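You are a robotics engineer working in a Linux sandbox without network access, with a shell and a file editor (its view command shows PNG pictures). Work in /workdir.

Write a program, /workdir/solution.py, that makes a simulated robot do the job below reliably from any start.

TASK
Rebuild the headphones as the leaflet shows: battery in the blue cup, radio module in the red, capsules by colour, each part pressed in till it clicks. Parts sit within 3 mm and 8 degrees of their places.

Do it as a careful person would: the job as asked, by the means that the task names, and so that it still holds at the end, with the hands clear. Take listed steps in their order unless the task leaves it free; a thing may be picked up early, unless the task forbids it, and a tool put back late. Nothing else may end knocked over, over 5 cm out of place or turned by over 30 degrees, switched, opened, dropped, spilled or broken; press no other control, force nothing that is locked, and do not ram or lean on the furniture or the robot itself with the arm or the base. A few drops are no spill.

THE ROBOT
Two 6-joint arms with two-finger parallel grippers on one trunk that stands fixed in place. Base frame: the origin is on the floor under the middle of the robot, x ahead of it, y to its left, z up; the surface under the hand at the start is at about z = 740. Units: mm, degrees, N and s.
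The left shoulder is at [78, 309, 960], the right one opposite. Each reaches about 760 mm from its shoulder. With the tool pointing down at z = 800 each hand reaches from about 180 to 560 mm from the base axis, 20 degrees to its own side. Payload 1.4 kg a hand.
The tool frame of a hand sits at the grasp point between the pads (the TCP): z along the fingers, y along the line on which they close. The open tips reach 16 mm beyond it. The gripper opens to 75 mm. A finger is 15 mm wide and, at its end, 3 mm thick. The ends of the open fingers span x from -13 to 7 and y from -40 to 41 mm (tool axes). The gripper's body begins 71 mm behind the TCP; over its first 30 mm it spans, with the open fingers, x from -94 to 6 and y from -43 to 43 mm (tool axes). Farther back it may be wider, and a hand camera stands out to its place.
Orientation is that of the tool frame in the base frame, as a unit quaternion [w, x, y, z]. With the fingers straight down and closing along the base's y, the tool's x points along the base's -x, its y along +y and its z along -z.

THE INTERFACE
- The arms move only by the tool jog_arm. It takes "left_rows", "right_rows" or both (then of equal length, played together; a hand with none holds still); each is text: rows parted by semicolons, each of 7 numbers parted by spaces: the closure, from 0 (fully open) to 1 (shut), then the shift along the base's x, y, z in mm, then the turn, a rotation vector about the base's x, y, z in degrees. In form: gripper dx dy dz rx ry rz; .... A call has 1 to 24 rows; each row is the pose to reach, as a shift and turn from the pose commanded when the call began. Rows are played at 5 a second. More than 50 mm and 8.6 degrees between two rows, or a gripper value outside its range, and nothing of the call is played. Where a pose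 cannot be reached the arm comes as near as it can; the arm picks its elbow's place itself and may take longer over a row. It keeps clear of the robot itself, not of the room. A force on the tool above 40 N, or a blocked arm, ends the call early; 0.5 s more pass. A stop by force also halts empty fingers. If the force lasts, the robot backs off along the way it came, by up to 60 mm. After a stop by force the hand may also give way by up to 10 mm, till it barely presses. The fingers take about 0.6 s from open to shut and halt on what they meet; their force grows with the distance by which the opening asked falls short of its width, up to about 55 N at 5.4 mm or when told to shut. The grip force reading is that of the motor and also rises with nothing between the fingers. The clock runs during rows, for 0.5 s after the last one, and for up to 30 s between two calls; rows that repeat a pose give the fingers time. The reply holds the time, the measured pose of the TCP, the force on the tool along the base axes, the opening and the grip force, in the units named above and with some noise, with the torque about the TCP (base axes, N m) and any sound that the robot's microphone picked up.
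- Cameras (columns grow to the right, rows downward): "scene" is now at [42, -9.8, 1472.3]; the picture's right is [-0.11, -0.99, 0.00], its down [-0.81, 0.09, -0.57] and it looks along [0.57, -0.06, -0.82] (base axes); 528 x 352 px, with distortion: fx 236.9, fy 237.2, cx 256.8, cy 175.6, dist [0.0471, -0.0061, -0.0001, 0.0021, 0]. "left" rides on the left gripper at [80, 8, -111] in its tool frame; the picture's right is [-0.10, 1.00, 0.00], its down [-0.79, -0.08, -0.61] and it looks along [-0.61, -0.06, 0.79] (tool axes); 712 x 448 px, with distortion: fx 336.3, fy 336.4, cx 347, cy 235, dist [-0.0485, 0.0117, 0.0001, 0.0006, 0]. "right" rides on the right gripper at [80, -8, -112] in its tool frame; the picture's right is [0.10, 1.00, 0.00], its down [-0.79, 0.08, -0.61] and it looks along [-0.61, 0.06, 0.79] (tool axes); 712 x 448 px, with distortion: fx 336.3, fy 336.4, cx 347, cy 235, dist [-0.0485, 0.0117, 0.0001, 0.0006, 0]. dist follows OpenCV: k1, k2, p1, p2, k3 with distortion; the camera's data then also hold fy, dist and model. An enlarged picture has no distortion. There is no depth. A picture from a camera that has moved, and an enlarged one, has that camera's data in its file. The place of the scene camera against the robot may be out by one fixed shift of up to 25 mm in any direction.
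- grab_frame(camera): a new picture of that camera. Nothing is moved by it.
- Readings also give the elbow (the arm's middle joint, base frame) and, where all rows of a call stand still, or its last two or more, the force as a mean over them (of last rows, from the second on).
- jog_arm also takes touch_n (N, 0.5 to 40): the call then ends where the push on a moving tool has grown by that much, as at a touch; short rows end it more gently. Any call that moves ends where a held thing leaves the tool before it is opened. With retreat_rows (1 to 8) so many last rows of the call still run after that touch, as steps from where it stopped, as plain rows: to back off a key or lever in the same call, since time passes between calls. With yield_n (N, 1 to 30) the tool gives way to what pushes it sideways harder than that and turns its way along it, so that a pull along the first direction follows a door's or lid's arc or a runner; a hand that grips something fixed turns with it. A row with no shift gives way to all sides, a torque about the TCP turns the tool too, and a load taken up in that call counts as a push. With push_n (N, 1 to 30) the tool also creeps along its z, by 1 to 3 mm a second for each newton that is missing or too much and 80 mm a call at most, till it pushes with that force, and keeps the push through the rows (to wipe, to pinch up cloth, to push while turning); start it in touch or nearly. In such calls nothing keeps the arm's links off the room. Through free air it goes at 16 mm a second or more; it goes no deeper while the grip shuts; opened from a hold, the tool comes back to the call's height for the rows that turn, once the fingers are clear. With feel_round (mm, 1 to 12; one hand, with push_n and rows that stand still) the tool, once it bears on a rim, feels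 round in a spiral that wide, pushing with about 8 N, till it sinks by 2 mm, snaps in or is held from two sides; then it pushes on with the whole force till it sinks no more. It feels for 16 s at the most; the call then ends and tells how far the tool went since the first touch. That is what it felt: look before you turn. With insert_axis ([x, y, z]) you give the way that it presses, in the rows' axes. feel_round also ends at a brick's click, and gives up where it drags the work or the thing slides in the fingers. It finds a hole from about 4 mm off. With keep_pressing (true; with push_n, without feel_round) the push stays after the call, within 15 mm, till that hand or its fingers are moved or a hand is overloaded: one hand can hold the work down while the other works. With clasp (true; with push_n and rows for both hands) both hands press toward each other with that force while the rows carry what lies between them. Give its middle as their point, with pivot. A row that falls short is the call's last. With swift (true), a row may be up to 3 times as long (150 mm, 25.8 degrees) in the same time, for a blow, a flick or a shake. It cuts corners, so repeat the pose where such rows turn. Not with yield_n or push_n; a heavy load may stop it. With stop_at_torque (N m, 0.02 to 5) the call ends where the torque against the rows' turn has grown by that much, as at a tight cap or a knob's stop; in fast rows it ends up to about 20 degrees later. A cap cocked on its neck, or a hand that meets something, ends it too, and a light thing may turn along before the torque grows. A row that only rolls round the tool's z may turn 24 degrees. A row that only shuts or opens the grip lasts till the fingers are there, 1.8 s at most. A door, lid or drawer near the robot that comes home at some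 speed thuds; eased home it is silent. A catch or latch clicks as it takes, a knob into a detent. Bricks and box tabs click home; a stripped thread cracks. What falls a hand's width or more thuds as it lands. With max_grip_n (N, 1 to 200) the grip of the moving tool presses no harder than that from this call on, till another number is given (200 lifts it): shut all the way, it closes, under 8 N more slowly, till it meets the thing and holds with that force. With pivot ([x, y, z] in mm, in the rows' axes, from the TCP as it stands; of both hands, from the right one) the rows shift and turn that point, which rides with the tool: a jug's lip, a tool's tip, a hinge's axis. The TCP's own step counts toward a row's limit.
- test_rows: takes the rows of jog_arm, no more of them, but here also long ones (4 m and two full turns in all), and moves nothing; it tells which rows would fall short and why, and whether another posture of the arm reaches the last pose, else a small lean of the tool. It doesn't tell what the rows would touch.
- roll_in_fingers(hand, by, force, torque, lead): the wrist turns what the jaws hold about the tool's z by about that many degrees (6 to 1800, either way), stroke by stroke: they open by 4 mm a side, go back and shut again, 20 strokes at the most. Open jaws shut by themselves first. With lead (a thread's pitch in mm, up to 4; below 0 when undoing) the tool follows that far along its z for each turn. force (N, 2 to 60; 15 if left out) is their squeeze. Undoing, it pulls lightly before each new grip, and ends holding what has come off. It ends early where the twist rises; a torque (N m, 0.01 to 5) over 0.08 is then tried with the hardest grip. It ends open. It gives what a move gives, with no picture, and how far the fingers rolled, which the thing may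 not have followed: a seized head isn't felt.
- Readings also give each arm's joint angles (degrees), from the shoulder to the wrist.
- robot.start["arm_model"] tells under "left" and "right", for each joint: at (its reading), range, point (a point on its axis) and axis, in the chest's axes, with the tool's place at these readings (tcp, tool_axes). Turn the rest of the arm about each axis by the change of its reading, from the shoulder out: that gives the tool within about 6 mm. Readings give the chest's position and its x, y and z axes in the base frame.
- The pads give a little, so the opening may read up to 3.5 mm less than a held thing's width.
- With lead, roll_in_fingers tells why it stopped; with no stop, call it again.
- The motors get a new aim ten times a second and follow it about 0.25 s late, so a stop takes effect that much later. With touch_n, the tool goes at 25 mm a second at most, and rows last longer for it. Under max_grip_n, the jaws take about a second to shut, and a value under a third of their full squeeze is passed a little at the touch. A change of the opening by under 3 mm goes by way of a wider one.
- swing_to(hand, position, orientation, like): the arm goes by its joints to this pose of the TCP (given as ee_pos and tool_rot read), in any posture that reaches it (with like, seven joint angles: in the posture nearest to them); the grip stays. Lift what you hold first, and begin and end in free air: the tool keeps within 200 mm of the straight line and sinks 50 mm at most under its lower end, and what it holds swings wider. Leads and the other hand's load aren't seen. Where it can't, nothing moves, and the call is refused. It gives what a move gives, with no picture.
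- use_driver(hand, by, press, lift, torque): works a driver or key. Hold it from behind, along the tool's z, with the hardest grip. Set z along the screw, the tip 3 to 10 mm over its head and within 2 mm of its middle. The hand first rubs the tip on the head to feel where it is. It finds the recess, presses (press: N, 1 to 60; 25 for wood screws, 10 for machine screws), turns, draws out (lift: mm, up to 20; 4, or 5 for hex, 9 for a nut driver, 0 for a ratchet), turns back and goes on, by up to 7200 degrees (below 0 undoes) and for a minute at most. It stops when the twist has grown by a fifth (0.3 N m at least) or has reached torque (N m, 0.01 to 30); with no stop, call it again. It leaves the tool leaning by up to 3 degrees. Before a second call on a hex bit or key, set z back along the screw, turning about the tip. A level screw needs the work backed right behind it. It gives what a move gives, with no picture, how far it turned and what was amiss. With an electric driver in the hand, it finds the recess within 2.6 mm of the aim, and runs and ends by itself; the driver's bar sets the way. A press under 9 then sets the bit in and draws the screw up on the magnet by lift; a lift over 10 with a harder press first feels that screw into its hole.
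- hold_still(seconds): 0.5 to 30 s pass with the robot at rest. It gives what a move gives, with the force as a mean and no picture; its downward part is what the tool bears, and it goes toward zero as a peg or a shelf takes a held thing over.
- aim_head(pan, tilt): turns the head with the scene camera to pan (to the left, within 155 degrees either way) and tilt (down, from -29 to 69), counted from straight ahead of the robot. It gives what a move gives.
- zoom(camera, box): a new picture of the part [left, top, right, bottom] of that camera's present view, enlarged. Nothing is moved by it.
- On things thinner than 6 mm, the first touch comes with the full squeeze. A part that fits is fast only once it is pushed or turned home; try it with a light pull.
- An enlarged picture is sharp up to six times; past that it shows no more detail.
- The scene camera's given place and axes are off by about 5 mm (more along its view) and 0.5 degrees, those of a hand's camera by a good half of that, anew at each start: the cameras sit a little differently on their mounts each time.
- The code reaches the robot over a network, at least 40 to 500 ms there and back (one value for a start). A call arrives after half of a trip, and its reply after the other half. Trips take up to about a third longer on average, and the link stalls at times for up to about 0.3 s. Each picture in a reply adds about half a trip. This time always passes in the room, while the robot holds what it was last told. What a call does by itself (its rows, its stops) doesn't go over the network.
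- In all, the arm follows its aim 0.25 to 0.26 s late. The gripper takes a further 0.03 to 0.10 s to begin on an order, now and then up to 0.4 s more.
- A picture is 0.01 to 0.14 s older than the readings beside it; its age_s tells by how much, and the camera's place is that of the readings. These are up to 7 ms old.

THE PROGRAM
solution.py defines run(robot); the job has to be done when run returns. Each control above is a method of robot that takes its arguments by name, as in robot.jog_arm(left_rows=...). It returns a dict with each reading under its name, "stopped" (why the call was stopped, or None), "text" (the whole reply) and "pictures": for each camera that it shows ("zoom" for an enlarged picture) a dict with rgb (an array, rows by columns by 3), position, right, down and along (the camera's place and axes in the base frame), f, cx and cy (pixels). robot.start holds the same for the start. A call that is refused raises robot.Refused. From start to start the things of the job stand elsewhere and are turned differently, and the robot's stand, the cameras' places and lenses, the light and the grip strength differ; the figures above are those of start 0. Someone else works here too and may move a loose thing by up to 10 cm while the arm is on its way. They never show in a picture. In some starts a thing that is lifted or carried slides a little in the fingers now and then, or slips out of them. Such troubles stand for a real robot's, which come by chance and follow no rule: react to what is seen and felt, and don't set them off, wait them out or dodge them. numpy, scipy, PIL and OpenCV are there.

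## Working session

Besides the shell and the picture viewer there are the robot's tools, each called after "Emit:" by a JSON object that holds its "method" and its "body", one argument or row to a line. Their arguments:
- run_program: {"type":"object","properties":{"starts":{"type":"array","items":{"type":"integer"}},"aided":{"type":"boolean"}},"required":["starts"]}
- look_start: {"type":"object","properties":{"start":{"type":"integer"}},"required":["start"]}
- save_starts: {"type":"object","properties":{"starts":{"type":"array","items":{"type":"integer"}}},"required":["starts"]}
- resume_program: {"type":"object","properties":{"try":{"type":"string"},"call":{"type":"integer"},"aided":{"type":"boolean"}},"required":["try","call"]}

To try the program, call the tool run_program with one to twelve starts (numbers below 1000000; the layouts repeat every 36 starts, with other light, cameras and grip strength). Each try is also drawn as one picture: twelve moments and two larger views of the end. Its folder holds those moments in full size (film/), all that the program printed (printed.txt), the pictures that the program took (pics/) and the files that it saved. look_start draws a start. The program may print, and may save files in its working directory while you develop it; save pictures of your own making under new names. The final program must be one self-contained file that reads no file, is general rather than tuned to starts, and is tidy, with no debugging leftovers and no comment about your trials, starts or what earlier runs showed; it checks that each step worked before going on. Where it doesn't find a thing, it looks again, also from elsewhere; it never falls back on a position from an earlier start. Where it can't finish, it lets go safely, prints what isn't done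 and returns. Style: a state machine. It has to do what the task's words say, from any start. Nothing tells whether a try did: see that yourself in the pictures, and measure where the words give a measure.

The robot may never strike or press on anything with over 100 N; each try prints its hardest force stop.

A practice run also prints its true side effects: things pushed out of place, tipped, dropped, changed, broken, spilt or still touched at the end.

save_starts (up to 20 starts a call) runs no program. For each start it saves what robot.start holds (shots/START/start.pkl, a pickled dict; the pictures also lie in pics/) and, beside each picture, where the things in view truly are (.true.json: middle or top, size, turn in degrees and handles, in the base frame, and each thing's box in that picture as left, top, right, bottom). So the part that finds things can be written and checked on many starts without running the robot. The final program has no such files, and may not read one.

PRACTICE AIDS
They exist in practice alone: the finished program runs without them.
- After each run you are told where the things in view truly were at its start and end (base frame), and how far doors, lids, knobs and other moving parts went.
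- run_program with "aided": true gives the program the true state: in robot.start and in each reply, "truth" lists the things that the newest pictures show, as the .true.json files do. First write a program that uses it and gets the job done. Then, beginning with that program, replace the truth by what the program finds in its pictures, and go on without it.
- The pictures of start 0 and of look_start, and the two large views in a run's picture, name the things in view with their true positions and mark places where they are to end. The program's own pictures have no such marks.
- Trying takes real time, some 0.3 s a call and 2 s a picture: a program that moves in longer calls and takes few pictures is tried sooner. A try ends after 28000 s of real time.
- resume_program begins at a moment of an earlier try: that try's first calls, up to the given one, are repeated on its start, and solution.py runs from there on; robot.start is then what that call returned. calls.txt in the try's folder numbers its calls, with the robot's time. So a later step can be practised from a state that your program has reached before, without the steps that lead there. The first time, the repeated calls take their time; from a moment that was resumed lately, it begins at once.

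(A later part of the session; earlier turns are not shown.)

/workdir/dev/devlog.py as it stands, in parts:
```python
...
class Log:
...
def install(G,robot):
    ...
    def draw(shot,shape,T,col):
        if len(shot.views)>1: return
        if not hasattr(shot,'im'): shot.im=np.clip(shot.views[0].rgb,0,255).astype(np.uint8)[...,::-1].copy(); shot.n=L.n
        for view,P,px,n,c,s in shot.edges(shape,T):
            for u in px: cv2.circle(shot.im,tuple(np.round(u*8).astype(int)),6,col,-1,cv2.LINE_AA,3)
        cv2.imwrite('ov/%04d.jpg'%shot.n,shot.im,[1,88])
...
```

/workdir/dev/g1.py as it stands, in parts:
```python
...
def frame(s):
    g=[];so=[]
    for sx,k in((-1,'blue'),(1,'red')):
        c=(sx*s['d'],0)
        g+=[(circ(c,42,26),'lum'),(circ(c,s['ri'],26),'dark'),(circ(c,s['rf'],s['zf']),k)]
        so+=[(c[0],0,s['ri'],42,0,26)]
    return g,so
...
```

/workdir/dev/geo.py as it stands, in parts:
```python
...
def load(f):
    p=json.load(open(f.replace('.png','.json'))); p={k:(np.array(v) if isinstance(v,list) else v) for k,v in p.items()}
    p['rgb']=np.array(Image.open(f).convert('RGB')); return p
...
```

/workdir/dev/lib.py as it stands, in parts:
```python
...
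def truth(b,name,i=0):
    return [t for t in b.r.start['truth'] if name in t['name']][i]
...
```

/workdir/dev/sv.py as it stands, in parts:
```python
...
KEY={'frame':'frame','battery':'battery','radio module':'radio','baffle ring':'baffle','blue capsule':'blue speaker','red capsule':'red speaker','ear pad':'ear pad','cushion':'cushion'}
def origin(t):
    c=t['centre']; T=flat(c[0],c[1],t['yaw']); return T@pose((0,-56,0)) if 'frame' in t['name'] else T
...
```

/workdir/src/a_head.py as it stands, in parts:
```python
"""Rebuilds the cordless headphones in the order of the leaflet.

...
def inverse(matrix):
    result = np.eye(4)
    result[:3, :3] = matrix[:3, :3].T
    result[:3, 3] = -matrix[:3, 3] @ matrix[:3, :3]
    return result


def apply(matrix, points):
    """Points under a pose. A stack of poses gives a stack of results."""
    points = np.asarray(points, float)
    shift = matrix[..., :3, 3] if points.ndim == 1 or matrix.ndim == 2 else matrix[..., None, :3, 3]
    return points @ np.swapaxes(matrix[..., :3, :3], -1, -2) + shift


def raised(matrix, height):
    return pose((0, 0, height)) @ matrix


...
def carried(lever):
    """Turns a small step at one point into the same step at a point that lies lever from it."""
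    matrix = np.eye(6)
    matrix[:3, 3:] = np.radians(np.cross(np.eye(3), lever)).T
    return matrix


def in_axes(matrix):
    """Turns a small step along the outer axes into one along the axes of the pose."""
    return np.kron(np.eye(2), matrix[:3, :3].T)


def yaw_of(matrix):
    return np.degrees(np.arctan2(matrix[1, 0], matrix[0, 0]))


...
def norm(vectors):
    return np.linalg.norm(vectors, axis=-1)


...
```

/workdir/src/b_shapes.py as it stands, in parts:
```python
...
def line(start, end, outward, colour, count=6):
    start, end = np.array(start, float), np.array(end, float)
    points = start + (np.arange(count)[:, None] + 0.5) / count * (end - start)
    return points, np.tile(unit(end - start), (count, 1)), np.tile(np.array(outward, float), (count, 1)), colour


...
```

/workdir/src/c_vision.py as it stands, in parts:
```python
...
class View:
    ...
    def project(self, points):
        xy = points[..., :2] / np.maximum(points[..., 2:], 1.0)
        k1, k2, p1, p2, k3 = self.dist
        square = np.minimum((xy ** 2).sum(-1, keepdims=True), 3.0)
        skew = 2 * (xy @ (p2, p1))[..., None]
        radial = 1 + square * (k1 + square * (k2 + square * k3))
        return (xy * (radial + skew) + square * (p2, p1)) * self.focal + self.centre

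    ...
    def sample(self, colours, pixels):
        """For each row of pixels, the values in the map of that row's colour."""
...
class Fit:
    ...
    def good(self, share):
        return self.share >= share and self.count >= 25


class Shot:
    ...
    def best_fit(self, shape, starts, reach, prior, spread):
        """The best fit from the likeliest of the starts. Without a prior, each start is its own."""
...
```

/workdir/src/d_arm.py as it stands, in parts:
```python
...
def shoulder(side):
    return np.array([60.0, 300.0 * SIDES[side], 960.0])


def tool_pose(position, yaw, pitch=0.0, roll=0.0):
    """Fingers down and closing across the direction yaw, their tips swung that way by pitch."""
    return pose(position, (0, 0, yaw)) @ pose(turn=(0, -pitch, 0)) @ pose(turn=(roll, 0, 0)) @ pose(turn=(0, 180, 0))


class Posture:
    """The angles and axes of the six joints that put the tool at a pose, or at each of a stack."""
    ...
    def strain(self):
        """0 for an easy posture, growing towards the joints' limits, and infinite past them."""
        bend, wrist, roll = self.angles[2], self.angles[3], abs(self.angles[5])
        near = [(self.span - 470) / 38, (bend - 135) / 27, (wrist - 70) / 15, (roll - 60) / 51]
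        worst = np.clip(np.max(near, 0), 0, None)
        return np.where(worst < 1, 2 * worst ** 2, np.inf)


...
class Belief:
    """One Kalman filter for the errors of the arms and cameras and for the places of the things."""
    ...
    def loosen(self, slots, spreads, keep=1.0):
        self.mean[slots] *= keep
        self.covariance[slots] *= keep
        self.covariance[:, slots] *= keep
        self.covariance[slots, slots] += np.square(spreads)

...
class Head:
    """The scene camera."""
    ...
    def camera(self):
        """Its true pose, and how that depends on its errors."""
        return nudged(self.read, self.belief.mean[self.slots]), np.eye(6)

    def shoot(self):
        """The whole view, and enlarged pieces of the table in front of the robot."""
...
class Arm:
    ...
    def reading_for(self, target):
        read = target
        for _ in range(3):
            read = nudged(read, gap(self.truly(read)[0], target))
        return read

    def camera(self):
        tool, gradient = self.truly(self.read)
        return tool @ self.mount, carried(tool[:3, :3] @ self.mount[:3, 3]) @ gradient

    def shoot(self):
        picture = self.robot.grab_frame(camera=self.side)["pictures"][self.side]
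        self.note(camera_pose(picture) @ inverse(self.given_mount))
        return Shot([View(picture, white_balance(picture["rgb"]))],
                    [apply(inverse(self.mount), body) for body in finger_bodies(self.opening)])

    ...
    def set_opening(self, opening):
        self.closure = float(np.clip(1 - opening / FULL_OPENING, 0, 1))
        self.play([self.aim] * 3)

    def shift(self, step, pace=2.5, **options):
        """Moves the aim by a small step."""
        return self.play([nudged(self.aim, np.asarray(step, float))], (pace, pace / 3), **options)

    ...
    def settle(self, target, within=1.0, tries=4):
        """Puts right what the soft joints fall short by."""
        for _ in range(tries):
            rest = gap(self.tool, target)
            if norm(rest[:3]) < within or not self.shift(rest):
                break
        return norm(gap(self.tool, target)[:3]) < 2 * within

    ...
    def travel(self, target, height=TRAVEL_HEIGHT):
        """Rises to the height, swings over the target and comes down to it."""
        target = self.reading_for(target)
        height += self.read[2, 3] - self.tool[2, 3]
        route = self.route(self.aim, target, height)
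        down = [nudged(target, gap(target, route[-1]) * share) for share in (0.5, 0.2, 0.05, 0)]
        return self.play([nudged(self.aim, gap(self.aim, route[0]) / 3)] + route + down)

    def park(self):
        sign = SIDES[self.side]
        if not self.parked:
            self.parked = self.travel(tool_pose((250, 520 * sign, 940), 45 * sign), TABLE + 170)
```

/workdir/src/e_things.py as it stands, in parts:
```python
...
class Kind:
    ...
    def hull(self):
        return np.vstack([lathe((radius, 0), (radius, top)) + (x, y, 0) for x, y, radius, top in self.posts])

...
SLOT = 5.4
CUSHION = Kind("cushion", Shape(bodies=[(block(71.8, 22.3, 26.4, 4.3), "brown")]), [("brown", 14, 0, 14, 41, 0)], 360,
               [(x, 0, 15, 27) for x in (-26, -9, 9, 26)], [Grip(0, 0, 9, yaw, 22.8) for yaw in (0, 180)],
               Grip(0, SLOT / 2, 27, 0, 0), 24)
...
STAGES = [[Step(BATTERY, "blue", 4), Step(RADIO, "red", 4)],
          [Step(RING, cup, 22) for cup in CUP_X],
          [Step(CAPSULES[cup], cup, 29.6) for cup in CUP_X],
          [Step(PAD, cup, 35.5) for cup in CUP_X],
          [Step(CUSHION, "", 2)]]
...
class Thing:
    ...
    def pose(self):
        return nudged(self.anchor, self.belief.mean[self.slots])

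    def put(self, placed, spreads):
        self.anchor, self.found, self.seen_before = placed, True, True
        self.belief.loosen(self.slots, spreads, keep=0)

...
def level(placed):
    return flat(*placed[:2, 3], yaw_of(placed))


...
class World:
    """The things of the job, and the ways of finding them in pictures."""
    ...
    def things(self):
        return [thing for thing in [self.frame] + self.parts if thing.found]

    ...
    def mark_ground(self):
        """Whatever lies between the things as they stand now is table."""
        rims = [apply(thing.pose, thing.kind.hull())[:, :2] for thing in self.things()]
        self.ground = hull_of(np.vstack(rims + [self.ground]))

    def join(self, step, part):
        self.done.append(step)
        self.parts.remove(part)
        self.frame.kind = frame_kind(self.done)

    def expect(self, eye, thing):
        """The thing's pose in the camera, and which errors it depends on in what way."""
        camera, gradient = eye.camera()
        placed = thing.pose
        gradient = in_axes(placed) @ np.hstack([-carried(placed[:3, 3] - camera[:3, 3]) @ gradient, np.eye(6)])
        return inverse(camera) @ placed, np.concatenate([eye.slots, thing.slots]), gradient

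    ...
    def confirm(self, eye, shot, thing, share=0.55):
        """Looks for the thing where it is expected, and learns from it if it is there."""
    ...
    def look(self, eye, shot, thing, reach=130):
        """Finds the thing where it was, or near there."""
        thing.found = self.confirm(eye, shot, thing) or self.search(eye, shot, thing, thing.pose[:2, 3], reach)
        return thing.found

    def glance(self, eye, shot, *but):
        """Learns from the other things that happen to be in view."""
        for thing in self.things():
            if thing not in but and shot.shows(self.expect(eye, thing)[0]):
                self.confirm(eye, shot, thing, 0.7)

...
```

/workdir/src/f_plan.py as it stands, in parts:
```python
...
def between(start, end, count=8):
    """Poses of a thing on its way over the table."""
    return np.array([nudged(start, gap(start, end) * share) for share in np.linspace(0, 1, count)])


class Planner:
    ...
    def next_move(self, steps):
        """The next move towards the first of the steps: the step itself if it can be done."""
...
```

```bash
cd /workdir; cat src/f_plan.py; cat dev/load.py dev/devlog.py; cat solution.py
```

```text
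# ---------------------------------------------------------------------------- planning

PITCHES = (0, 10, 19, 26, 32)
PLAY = 18.0
HAND_BODY = np.array([(x, y, -74) for x in (-92, -45, 4) for y in (-50, 0, 50)]
                     + [(x, y, z) for x, z in ((72, -96), (98, -116)) for y in (-20, 20)] + [(40, 0, -105)], float)
DETOUR = 14.0


def room(points, posts):
    """The least distance of a set of points from the posts, for each set of a stack."""
    if not len(posts):
        return np.full(points.shape[:-2], 99.0)
    aside = norm(points[..., None, :2] - posts[:, :2]) - posts[:, 2]
    return np.maximum(aside, points[..., None, 2] - posts[:, 3]).min((-1, -2))


def spacing(posts, others):
    """The least gap, seen from above, between posts (or each set of a stack) and other posts."""
    if not len(others):
        return np.full(posts.shape[:-2], 99.0)
    return (norm(posts[..., None, :2] - others[:, :2]) - posts[..., None, 2] - others[:, 2]).min((-1, -2))


def hand_costs(side, tools, opening=None, loose=None, posts=None):
    """How awkward each tool pose is. The fingers keep off the loose posts, the rest off all posts."""
    costs = np.maximum(Posture(side, tools).strain(), Posture(side, raised(tools, 45)).strain())
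    if posts is not None:
        able = np.isfinite(costs)
        body = apply(tools[able], HAND_BODY)
        fingers = apply(tools[able], np.vstack(finger_bodies(opening)[:4]))
        least = np.min([room(fingers, loose) + 7, room(body, posts), body[..., 2].min(-1) - TABLE - 12], 0)
        costs[able] += np.where(least > 6, (np.clip(20 - least, 0, None) / 6) ** 2, np.inf)
    return costs


class Holds:
    """All the ways of holding a kind of thing: tools[turn, hold], in the thing's frame."""

    def __init__(self, kind, grips=None):
        ways = [(grip, pitch) for grip in grips or kind.grips for pitch in PITCHES]
        self.grips, self.turns = [grip for grip, _ in ways], kind.turns()
        self.tools = self.turns[:, None] @ np.array([grip.tool(pitch) for grip, pitch in ways])
        self.own = np.array([grip.cost + (pitch / 17) ** 2 for grip, pitch in ways])
        self.opening = max(grip.width for grip in self.grips) + PLAY

    def costs(self, places, loose=None, posts=None):
        """costs[..., side, turn, hold] at a place or at each of a stack."""
        tools = places[..., None, None, :, :] @ self.tools
        return np.stack([hand_costs(side, tools, self.opening, loose, posts) for side in SIDES], -3)

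    def transfer(self, sources, goals):
        """The least cost of a transfer, from the costs at both ends. Detours count in steps of DETOUR."""
        goals = goals.min(-2)
        direct = (sources.min(-2) + goals + self.own).min((-1, -2))
        return np.where(np.isfinite(direct), np.minimum(direct, DETOUR - 4),
                        np.where(np.isfinite(goals.min((-1, -2))), DETOUR, 2 * DETOUR))


@dataclass
class Move:
    """One hand's handling of a thing.

    hold: the tool's pose in the thing's frame
    goal: where the thing goes; in the frame's frame if it is the seat of a step
    """
    side: str
    thing: Thing
    width: float
    hold: np.ndarray
    goal: np.ndarray = None
    step: Step = None
    lifted: bool = True


def between(start, end, count=8):
    """Poses of a thing on its way over the table."""
    return np.array([nudged(start, gap(start, end) * share) for share in np.linspace(0, 1, count)])


class Planner:
    def __init__(self, world):
        self.world = world

    def costs_at(self, holds, thing, place, seated=False):
        """The costs of the holds with the thing at this place, given what stands around."""
        world = self.world
        loose = world.obstacles(thing)
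        posts = np.vstack([loose, thing.posts(place)])
        if seated:
            loose = loose[norm(loose[:, :2] - place[:2, 3]) > 56]
        return holds.costs(place, loose, posts)

    def transfer(self, thing, goal, step=None):
        """The best way of taking a part to a goal with one grip, or None."""
        holds = Holds(thing.kind)
        place = self.world.frame.pose @ goal if step else goal
        source, target = self.costs_at(holds, thing, thing.pose), self.costs_at(holds, thing, place, bool(step))
        total = source.min(1) + target.min(1) + holds.own
        side, hold = np.unravel_index(total.argmin(), total.shape)
        if np.isfinite(total[side, hold]):
            first, last = source[side, :, hold].argmin(), target[side, :, hold].argmin()
            return Move(list(SIDES)[side], thing, holds.grips[hold].width, holds.tools[first, hold],
                        goal @ holds.turns[last] @ inverse(holds.turns[first]), step)

    def press(self, part, step, side):
        """A way of pressing a part that lies on its seat, if possible with this hand."""
        holds = Holds(part.kind, [part.kind.press])
        total = self.costs_at(holds, part, self.world.frame.pose @ step.seat, True) + holds.own
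        total[list(SIDES).index(side)] -= 4
        side, turn, hold = np.unravel_index(total.argmin(), total.shape)
        if np.isfinite(total.min()):
            return Move(list(SIDES)[side], part, part.kind.press.width, holds.tools[turn, hold], step.seat, step)

    def outlook(self, steps, frames):
        """For each pose of the frame, the cost of each step and the part that suits the first."""
        costs, chosen = [], []
        for kind in dict.fromkeys(step.kind for step in steps):
            holds, own = Holds(kind), [step for step in steps if step.kind is kind]
            parts = [part for part in self.world.parts if part.kind is kind and part.found]
            seats = [holds.costs(frames @ step.seat) for step in own]
            table = np.array([[holds.transfer(holds.costs(part.pose), seat) for seat in seats] for part in parts])
            if len(parts) == 0:
                costs += [np.zeros(len(frames))] * len(own)
            elif len(parts) == len(own) == 2:
                crossed = table[0, 1] + table[1, 0] < table[0, 0] + table[1, 1]
                costs += [np.where(crossed, table[1 - i, i], table[i, i]) for i in range(2)]
                chosen.append(parts[int(crossed[0])])
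            else:
                costs += list(table[0])
                chosen.append(parts[0])
        return np.array(costs), chosen[0]

    def free_places(self, thing, places, margin):
        """Those of the places where the thing stands on known ground, clear of the others."""
        posts = thing.posts(places)
        grounded = (depth_in(self.world.ground, posts[..., :2]) - posts[..., 2]).min(-1) > -5
        return places[grounded & (spacing(posts, self.world.obstacles(thing)) > margin)]

    def relay(self, part, step):
        """A transfer of the part to a place from which it can be taken to its seat, or None."""
        world, holds = self.world, Holds(part.kind)
        low, high = world.ground.min(0), world.ground.max(0)
        places = np.array([flat(*spot) for spot in world.random.uniform((*low, -180), (*high, 180), (500, 3))])
        places = self.free_places(part, places, 25)
        if len(places):
            there = holds.costs(places)
            legs = np.array([holds.transfer(self.costs_at(holds, part, part.pose), there),
                             holds.transfer(self.costs_at(holds, part, world.frame.pose @ step.seat, True), there)])
            crowding = np.clip(70 - spacing(part.posts(places), world.obstacles(part)), 0, None) / 15
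            total = np.where(legs.max(0) < DETOUR, legs.sum(0) + crowding, np.inf)
            for best in np.argsort(total)[:8]:
                move = np.isfinite(total[best]) and self.transfer(part, places[best])
                if move:
                    return move

    def shift_frame(self, steps):
        """A move of the frame that helps the first of the steps and most of the others, or None."""
        world, frame = self.world, self.world.frame
        start, middle = frame.pose, pose((0, 56, 0))
        shifts = world.random.uniform((-260, -200, 0, 0, 0, -130), (60, 200, 0, 0, 0, 130), (6000, 6))
        shifts *= world.random.uniform(0.2, 1, (6000, 1))
        places = np.array([nudged(start @ middle, shift) @ inverse(middle) for shift in shifts])
        places = self.free_places(frame, places, 12)[:400]
        costs = self.outlook(steps, np.array([start, *places]))[0]
        helps = costs[0, 1:] <= costs[0, 0] - 4 if costs[0, 0] > DETOUR else costs[0, 1:] < DETOUR
        scores = np.where(helps, 2 * costs[0, 1:] + 0.5 * costs[1:, 1:].sum(0), np.inf)
        holds, options = Holds(frame.kind), []
        source = self.costs_at(holds, frame, start)
        for index in np.argsort(scores)[:60]:
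            if np.isfinite(scores[index]):
                path = between(start @ middle, places[index] @ middle) @ inverse(middle)
                lifted = spacing(frame.posts(path[1:]), world.obstacles(frame)).min() < 6
                total = (source + holds.costs(path).max(0) + self.costs_at(holds, frame, path[-1]) + holds.own)[:, 0]
                side, hold = np.unravel_index(total.argmin(), total.shape)
                effort = norm(gap(start, path[-1])[:3]) / 150 + 10 * lifted + total.min() / 2
                options.append((scores[index] + effort, Move(list(SIDES)[side], frame, holds.grips[hold].width,
                                                             holds.tools[0, hold], path[-1], None, lifted)))
        score, move = min(options, key=lambda option: option[0], default=(np.inf, None))
        return move if np.isfinite(score) else None

    def pull(self, thing):
        """A way of hooking the shut fingers into a thing that is too far to grip, and drawing it in."""
        world, options = self.world, []
        others, holds = world.obstacles(thing), Holds(thing.kind)
        for (x, radius, floor), side in product(thing.kind.holes, SIDES):
            hole = apply(thing.pose, (x, 0, floor))
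            outward = unit((hole - shoulder(side)) * (1, 1, 0))
            bearing = np.degrees(np.arctan2(outward[1], outward[0]))
            ways = list(product((20, 30, 38, 45, 50), (0, 45, -45, 90, -90)))
            tools = np.array([pose(hole + (27 - radius) * outward + 3 * UP, (0, 0, bearing)) @ pose(turn=(0, -lean, 0))
                              @ tool_pose((0, 0, TIP), spin) for lean, spin in ways])
            for veer, length in product((0, 25, -25, 50, -50), (50, 80, 110, 140)):
                shift = pose(-length * apply(pose(turn=(0, 0, veer)), outward))
                path = between(thing.pose, shift @ thing.pose)
                costs = sum(hand_costs(side, where @ tools, 0, others, others) for where in (np.eye(4), shift))
                costs += np.array([(lean / 20) ** 2 for lean, _ in ways]) + abs(veer) / 25 + length / 100
                then = min((holds.costs(path[-1]) + holds.own).min(), 20)
                crowding = np.clip(20 - spacing(thing.posts(path[2:]), others).min(), 0, None) / 2
                options.append((costs.min() + 2 * then + crowding,
                                Move(side, thing, 0, inverse(thing.pose) @ tools[costs.argmin()], path[-1])))
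        score, move = min(options, key=lambda option: option[0], default=(np.inf, None))
        return move if np.isfinite(score) else None

    def can_grip(self, thing):
        return np.isfinite(self.costs_at(Holds(thing.kind), thing, thing.pose).min())

    def next_move(self, steps):
        """The next move towards the first of the steps: the step itself if it can be done."""
        step, frame = steps[0], self.world.frame
        costs, part = self.outlook(steps, frame.pose[None])
        if not self.can_grip(part):
            return self.pull(part)
        move = self.transfer(part, step.seat, step)
        if not move and (costs[1:-1] < DETOUR).all():
            move = self.relay(part, step)
        return move or self.shift_frame(steps) or self.relay(part, step) or self.pull(frame)
import glob as _g
exec(compile(''.join(open(_f).read() for _f in sorted(_g.glob('/workdir/src/[a-z]_*.py'))),'/workdir/dev/_all.py','exec'))
np.set_printoptions(precision=2,suppress=True,linewidth=200)
"""dev-only: logs calls, overlays and truth; never part of the final program"""
import pickle,time,os,json
import numpy as np, cv2
class Log:
    def __init__(s,robot,G):
        s._r=robot; s.start=robot.start; s.Refused=robot.Refused; s.n=0; s.f=open('log.txt','w'); s.truth=robot.start.get('truth',[]); s.G=G; s.clock=0; s.np=0; s.t0=time.process_time()
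        os.makedirs('ov',exist_ok=True)
    def p(s,*a): print(*a,file=s.f,flush=True)
    def __getattr__(s,name):
        fn=getattr(s._r,name)
        def call(**k):
            s.n+=1; r=fn(**k)
            if r.get('pictures'): s.truth=r.get('truth',s.truth)
            if name=='jog_arm':
                h='left' if 'left_rows' in k else 'right'; rows=k[h+'_rows'].split(';'); s.clock=r['clock']
                extra=[l for l in r['text'].split('\n') if not l.startswith(('left','right','clock','chest','head','truth'))]
                s.p('  #%d t%.0f %s n%d [%s]'%(s.n,r['clock'],h[0],len(rows),' '.join('%.2f'%float(x) if i==0 else '%.1f'%float(x) for i,x in enumerate(rows[-1].split()))),{a:b for a,b in k.items() if 'rows' not in a} or '',r[h+'_ee_pos'],'F',r[h+'_wrist_force'],'o',r[h+'_opening'],r['stopped'] or '',extra or '')
            elif name not in('zoom',): s.p('  #%d'%s.n,name,*k.values())
            return r
        return call
def install(G,robot):
    L=Log(robot,G); Shot=G['Shot']; World=G['World']; twist=G['twist']; inverse=G['inverse']
    def draw(shot,shape,T,col):
        if len(shot.views)>1: return
        if not hasattr(shot,'im'): shot.im=np.clip(shot.views[0].rgb,0,255).astype(np.uint8)[...,::-1].copy(); shot.n=L.n
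        for view,P,px,n,c,s in shot.edges(shape,T):
            for u in px: cv2.circle(shot.im,tuple(np.round(u*8).astype(int)),6,col,-1,cv2.LINE_AA,3)
        cv2.imwrite('ov/%04d.jpg'%shot.n,shot.im,[1,88])
    L.draw=draw
    bf=Shot.best_fit
    def best_fit(self,shape,*a):
        f=bf(self,shape,*a); self.last=f; return f
    Shot.best_fit=best_fit
    cf=World.confirm
    def confirm(self,eye,shot,thing,*a):
        e=self.expect(eye,thing)[0]; old=self.surprise; sur=[-1]
        def sp(*b): sur[0]=old(*b); return sur[0]
        self.surprise=sp; ok=cf(self,eye,shot,thing,*a); del self.surprise; f=shot.last
        L.p('    confirm',thing.kind.name,ok,'share %.2f n %d chi %.0f'%(f.share,f.count,sur[0]),twist(inverse(e)@f.pose).round(1),'at',thing.pose[:3,3].round(1),'%.1f'%G['yaw_of'](thing.pose))
        draw(shot,thing.kind.shape,f.pose,(0,255,0) if ok else (0,0,255)); return ok
    World.confirm=confirm
    se=World.search
    def search(self,eye,shot,thing,*a):
        t=time.process_time(); ok=se(self,eye,shot,thing,*a)
        L.p('    search',thing.kind.name,ok,'at',thing.pose[:3,3].round(1),'%.1f'%G['yaw_of'](thing.pose),'cpu %.1f'%(time.process_time()-t))
        if ok: draw(shot,thing.kind.shape,self.expect(eye,thing)[0],(255,255,0))
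        return ok
    World.search=search
    return L
import sys; sys.path.insert(0,'/workdir/dev')
import load, devlog, pickle
from load import *
def run(robot):
    L=devlog.install(vars(load),robot); B=Belief(); head=Head(L,B); arms={h:Arm(L,h,B) for h in SIDES}; W=World(B)
    for a in arms.values(): a.park()
    L.aim_head(pan=0,tilt=57)
    shot=head.shoot(); W.survey(head,shot)
    pickle.dump(L.truth,open('truth.pkl','wb'))
    L.p('FOUND',[(t.kind.name,t.pose[:2,3].round().tolist(),round(yaw_of(t.pose))) for t in W.things()])
```

View /workdir/start0/pics/000_scene.png

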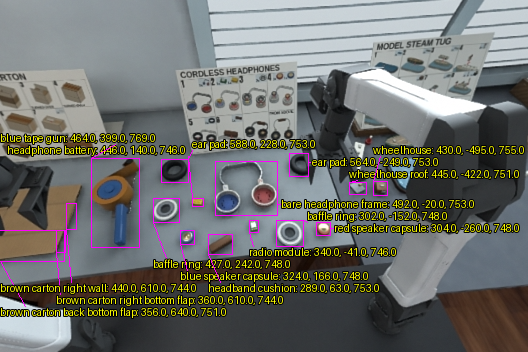

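```bash
cd /workdir; ls runs runs/012* | head -60; cat dev/lay.py dev/sv.py dev/p1.py dev/s2.py dev/off.py; python3 -c "
import pickle,json
t=pickle.load(open('runs/012_start0/truth.pkl','rb'))
for x in t: print(json.dumps(x)[:330])
"
```

```text
runs:
001_start0
004_start0
005_start0
006_start0
007_start0
008_start0
009_start0
010_start0
010_start5
010_start7
011_start0
011_start5
012_start0
012_start1
012_start10
012_start11
012_start2
012_start3
012_start4
012_start5
012_start6
012_start7
012_start8
012_start9

runs/012_start0:
calls.txt
film
film.png
log.txt
ov
pics
printed.txt
solution.py
truth.pkl

runs/012_start1:
calls.txt
film
film.png
log.txt
ov
pics
printed.txt
solution.py
truth.pkl

runs/012_start10:
calls.txt
film
film.png
log.txt
ov
pics
printed.txt
solution.py
truth.pkl

runs/012_start11:
import sys; sys.path.insert(0,'/workdir/dev')
from load import *
import json,glob
def layout(s):
    seen={}
    for f in glob.glob(f'/workdir/shots/{s}/**/*.true.json',recursive=True):
        d=json.load(open(f)); d=d['things'] if isinstance(d,dict) and 'things' in d else d
        for t in d:
            c=t.get('centre') or t.get('middle') or t.get('top')
            seen[(t['name'],round(c[0]),round(c[1]))]=t
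    return list(seen.values())
def ok(h,T):
    for dz in(0,45):
        P=Posture(h,nudged(T,np.array([0,0,dz,0,0,0.])))
        if not(P.span<508 and P.angles[2]<160 and P.angles[3]<85 and abs(P.angles[5])<112): return False
    return True
def minp(h,xy,z,yaws,wall=0):
    for p in range(0,50,5):
        for y in yaws:
            for s in((1,-1) if wall else(0,)):
                T=tool_pose((*xy,z),y,p)@pose((0,s*wall,-12))
                if ok(h,T): return p
    return 99
if __name__=='__main__':
  for s in range(24):
    L=layout(s); F=[t for t in L if 'frame' in t['name']][0]; W=flat(*F['centre'][:2],F['yaw'])@pose((0,-56,0)); fy=F['yaw']
    row='%2d F(%d,%d,%d) '%(s,*W[:2,3],fy); allr=range(-180,180,20)
    for name,seat,z,wall in(('battery',(-63,0),10,0),('radio',(63,0),10,0),('ring',None,30,30),('blue speaker',(-63,0),42,0),('red speaker',(63,0),42,0),('ear pad',None,52,37),('cushion',(0,150),15,0)):
        for t in sorted([t for t in L if name in t['name']],key=lambda t:-t['centre'][1]):
            c=t['centre']; o=[]
            for h in SIDES:
                if name in('battery','radio'):
                    S=apply(W,(*seat,0))[:2]
                    a,b=min([(minp(h,c[:2],746,[t['yaw']+k,t['yaw']+k+180]),minp(h,S,740+z,[fy+k,fy+k+180])) for k in(0,90)],key=max)
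                elif name=='cushion':
                    S=apply(W,(*seat,0))[:2]; a,b=minp(h,c[:2],755,[t['yaw'],t['yaw']+180]),minp(h,S,755,[fy,fy+180])
                else:
                    sx=seat or ((-63,0) if (c[1]>W[1,3])==(apply(W,(-63,0,0))[1]>W[1,3]) else (63,0))
                    a,b=minp(h,c[:2],750,allr,wall),minp(h,apply(W,(*sx,0))[:2],740+z,allr,wall)
                o.append((a,b))
            a,b=min(o,key=lambda x:(max(x),sum(x))); row+='%s %2d/%2d%s '%(name.split()[0][:3],a,b,'*' if max(a,b)>30 else ' ')
    print(row)
import sys; sys.path.insert(0,'/workdir/dev')
from load import *
import pickle,glob,re
KEY={'frame':'frame','battery':'battery','radio module':'radio','baffle ring':'baffle','blue capsule':'blue speaker','red capsule':'red speaker','ear pad':'ear pad','cushion':'cushion'}
def origin(t):
    c=t['centre']; T=flat(c[0],c[1],t['yaw']); return T@pose((0,-56,0)) if 'frame' in t['name'] else T
if __name__=='__main__':
  for d in sorted(glob.glob(f'/workdir/runs/{sys.argv[1]}_*')):
    T=pickle.load(open(d+'/truth.pkl','rb')); txt=open(d+'/log.txt').read(); F=eval(txt[txt.index('FOUND')+5:])
    from lay import layout
    T=layout(int(d.split('start')[1])); e=[]
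    for n,xy,y in F:
        t=min([t for t in T if KEY[n] in t['name']],key=lambda t:norm(origin(t)[:2,3]-xy)); e.append((n,xy-origin(t)[:2,3],wrapped(y-t['yaw'],360 if n=='frame' else 180) if n in('frame','battery','radio module','cushion') else 0))
    m=np.median([x[1] for x in e],0)
    print(d[-7:],len(F),m.round(),' '.join('%s %.0f/%.0f'%(n[:3],norm(x-m),y) for n,x,y in e),'cpu %.1f'%sum(map(float,re.findall(r'cpu ([\d.]+)',txt))))
from off import *
from lay import layout
from sv import KEY,origin
import time
def world(st):
    W=World(Belief()); T=layout(st); used=[]
    for p in [W.frame]+W.parts:
        c=[t for t in T if KEY[p.kind.name] in t['name'] and id(t) not in used]
        if c: used.append(id(c[0])); p.put(origin(c[0]),np.zeros(6))
    W.mark_ground(); return W
def pitch(m): return np.degrees(np.arccos(-m.hold[2,2]))
def sim(st,seed=0,W=None):
    W=W or world(st); P=Planner(W); steps=[s for g in STAGES for s in g]; o=[]; t0=time.time(); rs=np.random.default_rng(seed+st)
    c=[p for p in W.parts if p.kind is CUSHION][0]
    if seed%2: c.put(c.pose@pose(turn=(0,0,180)),np.zeros(6))
    while steps and len(o)<18:
        if not any(p.found for p in W.parts if p.kind is steps[0].kind): steps.pop(0); o.append('missing'); continue
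        m=P.next_move(steps)
        if not m: o.append('FAIL'+steps[0].kind.name); break
        if m.step: o.append('%s%d'%(m.side[0],round(pitch(m)))+('x' if m.width==34 else '')); W.join(steps.pop(0),m.thing)
        else:
            g=gap(m.thing.pose,m.goal); o.append('[%s %s %s%d %d,%d,%d%s]'%('pull' if m.width==0 else 'move',m.thing.kind.name[:5],m.side[0],round(pitch(m)),g[0],g[1],g[5],' LIFT' if m.lifted and m.thing is W.frame else '')); m.thing.put(m.goal,np.zeros(6))
    print(st,' '.join(o),'%.0fs'%(time.time()-t0),flush=True)
if __name__=='__main__':
    for st in range(24): sim(st,st//2)
from off import *
from lay import layout
from sv import KEY,origin
import time
bf=Shot.best_fit; fs=[]
def best_fit(s,*a):
    f=bf(s,*a); fs.append(f); return f
Shot.best_fit=best_fit
for st in range(12):
    B=Belief(); H=Head(FakeHead(f'/workdir/runs/012_start{st}'),B); W=World(B); shot=H.shoot(); t0=time.time(); fs.clear(); W.survey(H,shot); T=layout(st)
    off=W.frame.pose[:3,3]-origin([t for t in T if 'frame' in t['name']][0])[:3,3]; o=[]
    for p,f in zip([W.frame]+W.parts,fs):
        t=min([t for t in T if KEY[p.kind.name] in t['name']],key=lambda t:norm(origin(t)[:2,3]+off[:2]-p.pose[:2,3]))
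        sp=shot.spots(H.camera()[0],p.kind.marks[0][:5],W.frame.pose[:2,3],430); d=norm(sp-apply(p.pose,(p.kind.marks[0][5],0,0))[:2])
        o.append('%s %s %.2f r%d/%.0f'%(p.kind.name[:3],'%.0f'%norm(origin(t)[:2,3]+off[:2]-p.pose[:2,3]) if p.found else 'XX',f.share,d.argmin(),d.min()))
    print(st,' | '.join(o),'%.0fs'%(time.time()-t0))
import sys; sys.path.insert(0,'/workdir/dev')
import load
from load import *
import json,glob,pickle
from PIL import Image
def getpic(f):
    p=json.load(open(f[:-4]+'.json')); p['rgb']=np.array(Image.open(f).convert('RGB')); return p
class FakeHead:
    def __init__(s,d,first=0):
        s.fs=[f for f in sorted(glob.glob(d+'/pics/*.png'),key=lambda f:int(f.split('/')[-1].split('_')[0])) if 'scene' in f or 'zoom' in f]
        z=[i for i,f in enumerate(s.fs) if 'zoom' in f]; s.i=z[first*4]-1
    def grab_frame(s,camera): s.i+=1; return {'pictures':{'scene':getpic(s.fs[s.i-1])}}
    def zoom(s,camera,box): s.i+=1; return {'pictures':{'zoom':getpic(s.fs[s.i-1])}}
def over(view,shape,T,im,col=(0,255,0),k=1,covers=()):
    for v,P,px,n,c,s in Shot([view],covers).edges(shape,T):
        for u in px: cv2.circle(im,tuple(np.round(((u+.5)*k-.5)*8).astype(int)),6,col,-1,cv2.LINE_AA,3)
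    return im
def rgb8(v,k=1): return cv2.resize(np.clip(v.rgb,0,255).astype(np.uint8),None,fx=k,fy=k,interpolation=cv2.INTER_CUBIC)
{"name": "bare headphone frame", "centre": [492.0, -20.0, 753.0], "size": [210.0, 196.0, 26.0], "yaw": -84.0, "tilt": 0, "foot_top_z": [740.0, 766.0]}
{"name": "headphone battery", "centre": [446.0, 140.0, 746.0], "size": [34.0, 22.0, 13.0], "yaw": 76.0, "tilt": 0, "foot_top_z": [740.0, 753.0]}
{"name": "radio module", "centre": [340.0, -41.0, 746.0], "size": [34.0, 22.0, 13.0], "yaw": 5.0, "tilt": 0, "foot_top_z": [740.0, 753.0]}
{"name": "baffle ring", "centre": [427.0, 242.0, 748.0], "size": [84.0, 84.0, 16.0], "yaw": 85.0, "tilt": 0, "foot_top_z": [740.0, 756.0]}
{"name": "blue speaker capsule", "centre": [324.0, 166.0, 748.0], "size": [42.0, 42.0, 17.0], "yaw": 100.0, "tilt": 0, "foot_top_z": [740.0, 757.0]}
{"name": "ear pad", "centre": [588.0, 228.0, 753.0], "size": [93.0, 93.0, 26.0], "yaw": -101.0, "tilt": 0, "foot_top_z": [740.0, 766.0]}
{"name": "baffle ring", "centre": [302.0, -152.0, 748.0], "size": [84.0, 84.0, 16.0], "yaw": 174.0, "tilt": 0, "foot_top_z": [740.0, 756.0]}
{"name": "red speaker capsule", "centre": [304.0, -260.0, 748.0], "size": [42.0, 42.0, 17.0], "yaw": -129.0, "tilt": 0, "foot_top_z": [740.0, 757.0]}
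{"name": "ear pad", "centre": [564.0, -249.0, 753.0], "size": [93.0, 93.0, 26.0], "yaw": -158.0, "tilt": 0, "foot_top_z": [740.0, 766.0]}
{"name": "headband cushion", "centre": [289.0, 63.0, 753.0], "size": [72.0, 23.0, 27.0], "yaw": 115.0, "tilt": 0, "foot_top_z": [740.0, 767.0]}
{"name": "brown carton right bottom flap", "centre": [360.0, 610.0, 744.0], "handles": [[333.0, 632.0, 743.0]], "moves": "turns", "axis": [0.0, 1.0, -0.03], "pivot": [396.0, 610.0, 744.0], "now": -0.0, "shut_open": [90.0, 0.0]}
{"name": "brown carton back bottom flap", "centre": [356.0, 640.0, 751.0], "handles": [[329.0, 608.0, 751.0]], "moves": "turns", "axis": [0.0, -1.0, 0.0], "pivot": [392.0, 640.0, 751.0], "now": 0.0, "shut_open": [90.0, 0.0]}
{"name": "wheelhouse", "centre": [430.0, -495.0, 755.0], "size": [32.0, 34.0, 31.0], "yaw": -105.0, "tilt": 0, "foot_top_z": [740.0, 771.0]}
{"name": "wheelhouse roof", "centre": [445.0, -422.0, 751.0], "size": [39.0, 40.0, 23.0], "yaw": -70.0, "tilt": 0, "foot_top_z": [740.0, 763.0]}
{"name": "brown carton right wall", "centre": [440.0, 610.0, 744.0], "moves": "turns", "axis": [-1.0, 0.0, 0.0], "pivot": [440.0, 680.0, 743.0], "now": 2.0, "shut_open": [90.0, 0.0]}
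{"name": "brown carton back wall", "centre": [440.0, 640.0, 751.0], "moves": "turns", "axis": [-1.0, 0.0, 0.0], "pivot": [440.0, 540.0, 749.0], "now": 178.0, "shut_open": [90.0, 0.0]}
```

```bash
cd /workdir; cat > src/g_job.py <<'EOF'


# ---------------------------------------------------------------------------- the job

HOVER = 45.0
VANTAGE = pose((45, 0, -105))
FIRMLY_HELD = np.array([1.5, 0.7, 1.0, 1.0, 2.0, 1.5])
LOOSELY_HELD = np.array([6.0, 2.0, 6.0, 3.0, 12.0, 6.0])
TOUCHED = np.array([2.0, 2.0, 0, 0, 0, 1.5])
MOVES_PER_STEP = 14


class Job:
    """The state machine. Each state is a method that returns the next state, or None at the end."""

    def __init__(self, robot):
        self.robot, self.belief = robot, Belief()
        self.head = Head(robot, self.belief)
        self.arms = {side: Arm(robot, side, self.belief) for side in SIDES}
        self.world = World(self.belief)
        self.planner = Planner(self.world)
        self.steps = [step for stage in STAGES for step in stage]
        self.moves_left = MOVES_PER_STEP
        self.arm = self.move = self.held = None
        self.clicked = False

    # ------------------------------------------------------------------------ helpers

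    def use(self, side):
        """Makes one arm the working one, with the other out of the way."""
        for arm in self.arms.values():
            if arm.side != side:
                arm.park()
        self.arm = self.arms[side]

    def survey(self):
        for arm in self.arms.values():
            arm.park()
        self.world.survey(self.head, self.head.shoot())

    def view(self, point, sides=tuple(SIDES), yaws=None, turn=0):
        """Takes a hand's picture of a point on the table, along one of the yaws or turn off the arm's line."""
        options = []
        for side in sides:
            line_of_arm = np.degrees(np.arctan2(*(point - shoulder(side))[1::-1]))
            for yaw, pitch, back in product(yaws or [line_of_arm + turn], (5, 15, 25), (0, 40, 80, 120)):
                tool = raised(tool_pose(point, yaw, pitch) @ VANTAGE @ pose((back, 0, 0)), 0)
                tool[2, 3] = max(tool[2, 3], TABLE + 100)
                options.append((Posture(side, tool).strain() + pitch / 25 + back / 40, side, tool))
        cost, side, tool = min(options, key=lambda option: option[0])
        if not np.isfinite(cost):
            return None
        self.use(side)
        self.arm.closure = 0.0
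        self.arm.travel(tool)
        return self.arm.shoot()

    def over_things(self):
        return TABLE + max(thing.kind.height for thing in self.world.things())

    def see_held(self, shot):
        """Finds how the part sits in the fingers, and hides what lies behind it."""
        kind, expected = self.move.thing.kind, inverse(self.arm.mount) @ self.held
        axes = in_axes(self.held) @ carried(self.held[:3, 3] - (0, 0, TIP - 5))
        fits = []
        for spreads in (FIRMLY_HELD, LOOSELY_HELD):
            spread = axes @ np.diag(spreads ** 2) @ axes.T
            starts = [expected] + [expected @ pose(step[:3], step[3:]) for step in
                                   self.world.random.multivariate_normal(np.zeros(6), spread, 20 * len(fits))]
            fits.append(shot.best_fit(kind.shape, starts, 3 * spreads[0], expected, spread))
            if fits[-1].good(0.7):
                break
        fit = max(fits, key=lambda fit: fit.score)
        if fit.good(0.5):
            self.held = self.arm.mount @ fit.pose
            shot.covers.append(apply(fit.pose, kind.hull()))
        return fit.good(0.5)

    def holding(self):
        return -5 < self.arm.opening - self.move.width < 4

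    def destination(self):
        """The tool's pose that puts the held part at its goal."""
        move = self.move
        goal = self.world.frame.pose @ move.goal if move.step else move.goal
        if not move.thing.kind.period:
            goal = goal @ pose(turn=(0, 0, -yaw_of(inverse(move.hold @ self.held))))
        return goal @ inverse(self.held)

    def let_go(self):
        """Opens the fingers a little and takes them straight up."""
        arm = self.arm
        arm.aim = arm.read
        arm.play([arm.aim])
        arm.set_opening(arm.opening + 12)
        arm.go(raised(arm.tool, HOVER), 10)
        self.held = None

    def press_down(self, target):
        """Lowers the tool to the target, and on till it clicks or bears hard."""
        arm, clicks = self.arm, self.arm.clicks
        for _ in range(30):
            rest, lag = gap(arm.tool, target), arm.read[2, 3] - arm.aim[2, 3]
            if arm.clicks > clicks or lag > 18:
                break
            if not arm.shift([*(0.6 * rest[:2] * (lag < 5)), -2, 0, 0, 0]):
                break
        self.belief.loosen(self.world.frame.slots, TOUCHED)
        return arm.clicks > clicks

    # ------------------------------------------------------------------------ states

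    def set_up(self):
        self.robot.aim_head(pan=0, tilt=57)
        self.survey()
        if not self.world.frame.found:
            return self.give_up
        self.world.mark_ground()
        return self.calibrate

    def calibrate(self):
        """Each hand looks at the frame from three sides, which shows the errors of its arm."""
        world = self.world
        for side in SIDES:
            measured = False
            for turn in (0, 45, -45):
                shot = self.view(apply(world.frame.pose, (0, 40, 15)), [side], turn=turn)
                if shot:
                    measured = measured or self.arm.measure_mount(shot)
                    world.confirm(self.arm, shot, world.frame)
                    world.glance(self.arm, shot, world.frame)
        return self.plan

    def plan(self):
        if not self.steps:
            return self.finish
        self.moves_left -= 1
        if self.moves_left < 0:
            return self.give_up
        wanted = [part for part in self.world.parts if part.kind is self.steps[0].kind and part.found]
        if not wanted or not self.world.frame.found:
            return self.hunt
        if wanted[0].kind is CUSHION and not wanted[0].oriented:
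            return self.find_slot
        self.move = self.planner.next_move(self.steps)
        return self.approach if self.move else self.hunt

    def hunt(self):
        self.survey()
        return self.plan

    def find_slot(self):
        cushion = next(part for part in self.world.parts if part.kind is CUSHION)
        shot = self.view(apply(cushion.pose, (0, 0, 13)), yaws=[yaw_of(cushion.pose), yaw_of(cushion.pose) + 180])
        if shot and self.world.look(self.arm, shot, cushion):
            self.world.orient(self.arm, shot, cushion)
        return self.plan

    def approach(self):
        """Brings the open hand over the thing, and from there just over its top."""
        move, thing = self.move, self.move.thing
        self.use(move.side)
        arm, planned = self.arm, thing.pose
        arm.closure = 1 - (move.width + PLAY) / FULL_OPENING
        arm.travel(raised(planned @ move.hold, HOVER))
        for low in (True, False):
            shot = arm.shoot()
            if not self.world.look(arm, shot, thing):
                return self.hunt
            self.world.glance(arm, shot, thing)
            moved = gap(planned, thing.pose)
            if norm(moved[:2]) > 15 or abs(moved[5]) > 10:
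                return self.plan
            if low:
                arm.go(raised(thing.pose @ move.hold, 23))
        return self.grasp

    def grasp(self):
        arm, move = self.arm, self.move
        target = move.thing.pose @ move.hold
        arm.shift(gap(arm.tool, raised(target, 6)), 5)
        if arm.settle(target):
            arm.set_opening(0)
            if self.holding():
                self.held = inverse(move.hold) @ pose()
                self.held[[0, 2], 3] = (inverse(arm.tool) @ move.thing.pose)[[0, 2], 3]
                return self.drag if move.thing is self.world.frame else self.carry
        self.let_go()
        return self.plan

    def carry(self):
        """Lifts the part just clear of the others and takes it over its goal."""
        arm, move = self.arm, self.move
        move.thing.found = False
        height = self.over_things() + 16
        if not (arm.go(raised(arm.tool, 20), 6) and self.see_held(arm.shoot())):
            return self.recover
        target = self.destination()
        target = raised(target, height - (target @ self.held)[2, 3])
        if not arm.travel(target, target[2, 3]):
            return self.recover
        return self.align if move.step else self.set_down

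    def align(self):
        """Brings the part just over its seat, as the hand's camera sees both."""
        arm, world, entry = self.arm, self.world, self.move.thing.kind.entry
        for _ in range(6):
            shot = arm.shoot()
            if not (self.holding() and self.see_held(shot) and world.look(arm, shot, world.frame)):
                return self.recover
            world.glance(arm, shot, world.frame)
            target = raised(self.destination(), entry + 5)
            rest = gap(arm.tool, target)
            if norm(rest[:2]) < 2 and abs(rest[2]) < 3 and norm(rest[3:]) < 1.5:
                return self.insert
            if norm(rest[:2]) > 5:
                arm.shift(rest * (1, 1, 0, 1, 1, 1), 8)
            else:
                arm.shift(rest, 6)
                arm.settle(target)
        return self.insert

    def insert(self):
        self.clicked = self.press_down(self.destination())
        self.let_go()
        return self.inspect

    def inspect(self):
        arm, world, step = self.arm, self.world, self.move.step
        shot = arm.shoot()
        world.join(self.steps.pop(0), self.move.thing)
        world.look(arm, shot, world.frame)
        self.moves_left = MOVES_PER_STEP
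        return self.plan

    def set_down(self):
        arm, thing = self.arm, self.move.thing
        target = self.destination()
        arm.go(raised(target, 5), 6)
        arm.settle(raised(target, -0.5))
        thing.put(level(arm.tool @ self.held), (3, 3, 0.05, 0.05, 0.05, 3))
        self.let_go()
        return self.plan

    def drag(self):
        arm, move, middle = self.arm, self.move, pose((0, 56, 0))
        path = between(move.thing.pose @ middle, move.goal @ middle) @ inverse(middle)
        arm.play([arm.reading_for(raised(place @ move.hold, 2)) for place in path], (8, 2.5))
        move.thing.put(level(arm.tool @ self.held), (6, 6, 0.05, 0.05, 0.05, 6))
        self.let_go()
        return self.hunt

    def recover(self):
        self.let_go()
        return self.hunt

    def finish(self):
        for arm in self.arms.values():
            arm.park()
        print("The headphones are rebuilt.")

    def give_up(self):
        for arm in self.arms.values():
            arm.park()
        print("Not done:", ", ".join(step.kind.name for step in self.steps))


def run(robot):
    job = Job(robot)
    state = job.set_up
    while state:
        state = state()
EOF
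cat >> src/e_things.py <<'EOF'

    def orient(self, eye, shot, cushion):
        """Tells the cushion's sides apart by the dark slot in the end that faces the camera."""
        placed, view = self.expect(eye, cushion)[0], shot.views[0]
        end = 36 * np.sign(inverse(placed)[0, 3])
        patch = np.array(list(product([end], (SLOT - 0.8, SLOT, SLOT + 0.8), range(6, 17, 2))))
        sides = view.project(apply(placed, np.array([patch, patch * (1, -1, 1)]).reshape(-1, 3))).reshape(2, -1, 2)
        light = view.sample(np.array(["light", "light"]), sides).mean(1)
        cushion.oriented = abs(light[0] - light[1]) > 0.04
        if light[0] > light[1]:
            cushion.anchor = cushion.anchor @ pose(turn=(0, 0, 180))
EOF
cat > dev/devjob.py <<'EOF'
"""dev-only runner: logs states and compares with truth"""
import sys; sys.path.insert(0,'/workdir/dev')
import load, devlog, pickle, time, traceback
from load import *
from sv import KEY,origin
def tr(L,name): return [t for t in L.truth if KEY[name] in t['name'] or (name=='frame' and t['name'].endswith('headphones'))]
def main(robot,stop=lambda job,state:False,hook=None):
    L=devlog.install(vars(load),robot); job=Job(L); L.job=job
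    sh=Job.see_held
    def see_held(self,shot):
        old=self.held; cov=list(shot.covers); ok=sh(self,shot); f=shot.last
        L.p('    held',ok,'share %.2f n %d'%(f.share,f.count),'change',gap(old,self.held).round(1),'vs nominal',gap(inverse(self.move.hold),self.held).round(1))
        c=shot.covers; shot.covers=cov; L.draw(shot,self.move.thing.kind.shape,f.pose,(255,0,255)); shot.covers=c
        return ok
    Job.see_held=see_held
    mm=Arm.measure_mount
    def measure_mount(self,shot):
        ok=mm(self,shot); L.p('    mount',ok,gap(self.given_mount,self.mount).round(2)); return ok
    Arm.measure_mount=measure_mount
    pl=Arm.play
    def play(self,*a,**k):
        r=pl(self,*a,**k)
        if getattr(job,'target',None) is not None: L.p('        rest',gap(self.tool,job.target).round(1),'lag',gap(self.aim,self.read)[:3].round(1))
        return r
    Arm.play=play
    pd=Job.press_down
    def press_down(self,target,*a,**k):
        job.target=target; r=pd(self,target,*a,**k); job.target=None; return r
    Job.press_down=press_down
    if hook: hook(L,job)
    state=job.set_up; t0=time.time()
    try:
        while state and not stop(job,state):
            m=job.move
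            L.p('STATE',state.__name__,'real %.0f'%(time.time()-t0),*((m.side,m.thing.kind.name,m.width,'pitch %.0f'%np.degrees(np.arccos(-m.hold[2,2])),m.step and m.step.cup,'' if m.step else gap(m.thing.pose,m.goal).round()) if state.__name__=='approach' else ()))
            name=state.__name__; state=state()
            if name in('inspect',):
                F=[t for t in L.truth if 'frame' in t['name'] or t['name'].endswith('headphones')]
                for t in L.truth:
                    if F and any(k in t['name'] for k in list(KEY.values())+['headphones']) and norm(np.subtract(t['centre'],F[0]['centre']))<125:
                        L.p('    TRUTH',t['name'],t['centre'],t.get('yaw'),t.get('tilt'),t.get('foot_top_z'),apply(inverse(origin(F[0])),t['centre']).round(1))
    except Exception:
        L.p(traceback.format_exc()); print(traceback.format_exc()[-600:])
    L.p('END real %.0f cpu %.0f'%(time.time()-t0,time.process_time()-L.t0))
EOF
cat > solution.py <<'EOF'
import sys; sys.path.insert(0,'/workdir/dev')
import devjob
def run(robot):
    devjob.main(robot, lambda job,state: len(job.steps)<8 or job.moves_left<11)
EOF
python3 -c "
import sys; sys.path.insert(0,'dev'); import devjob"
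```

```text
(no output)
```

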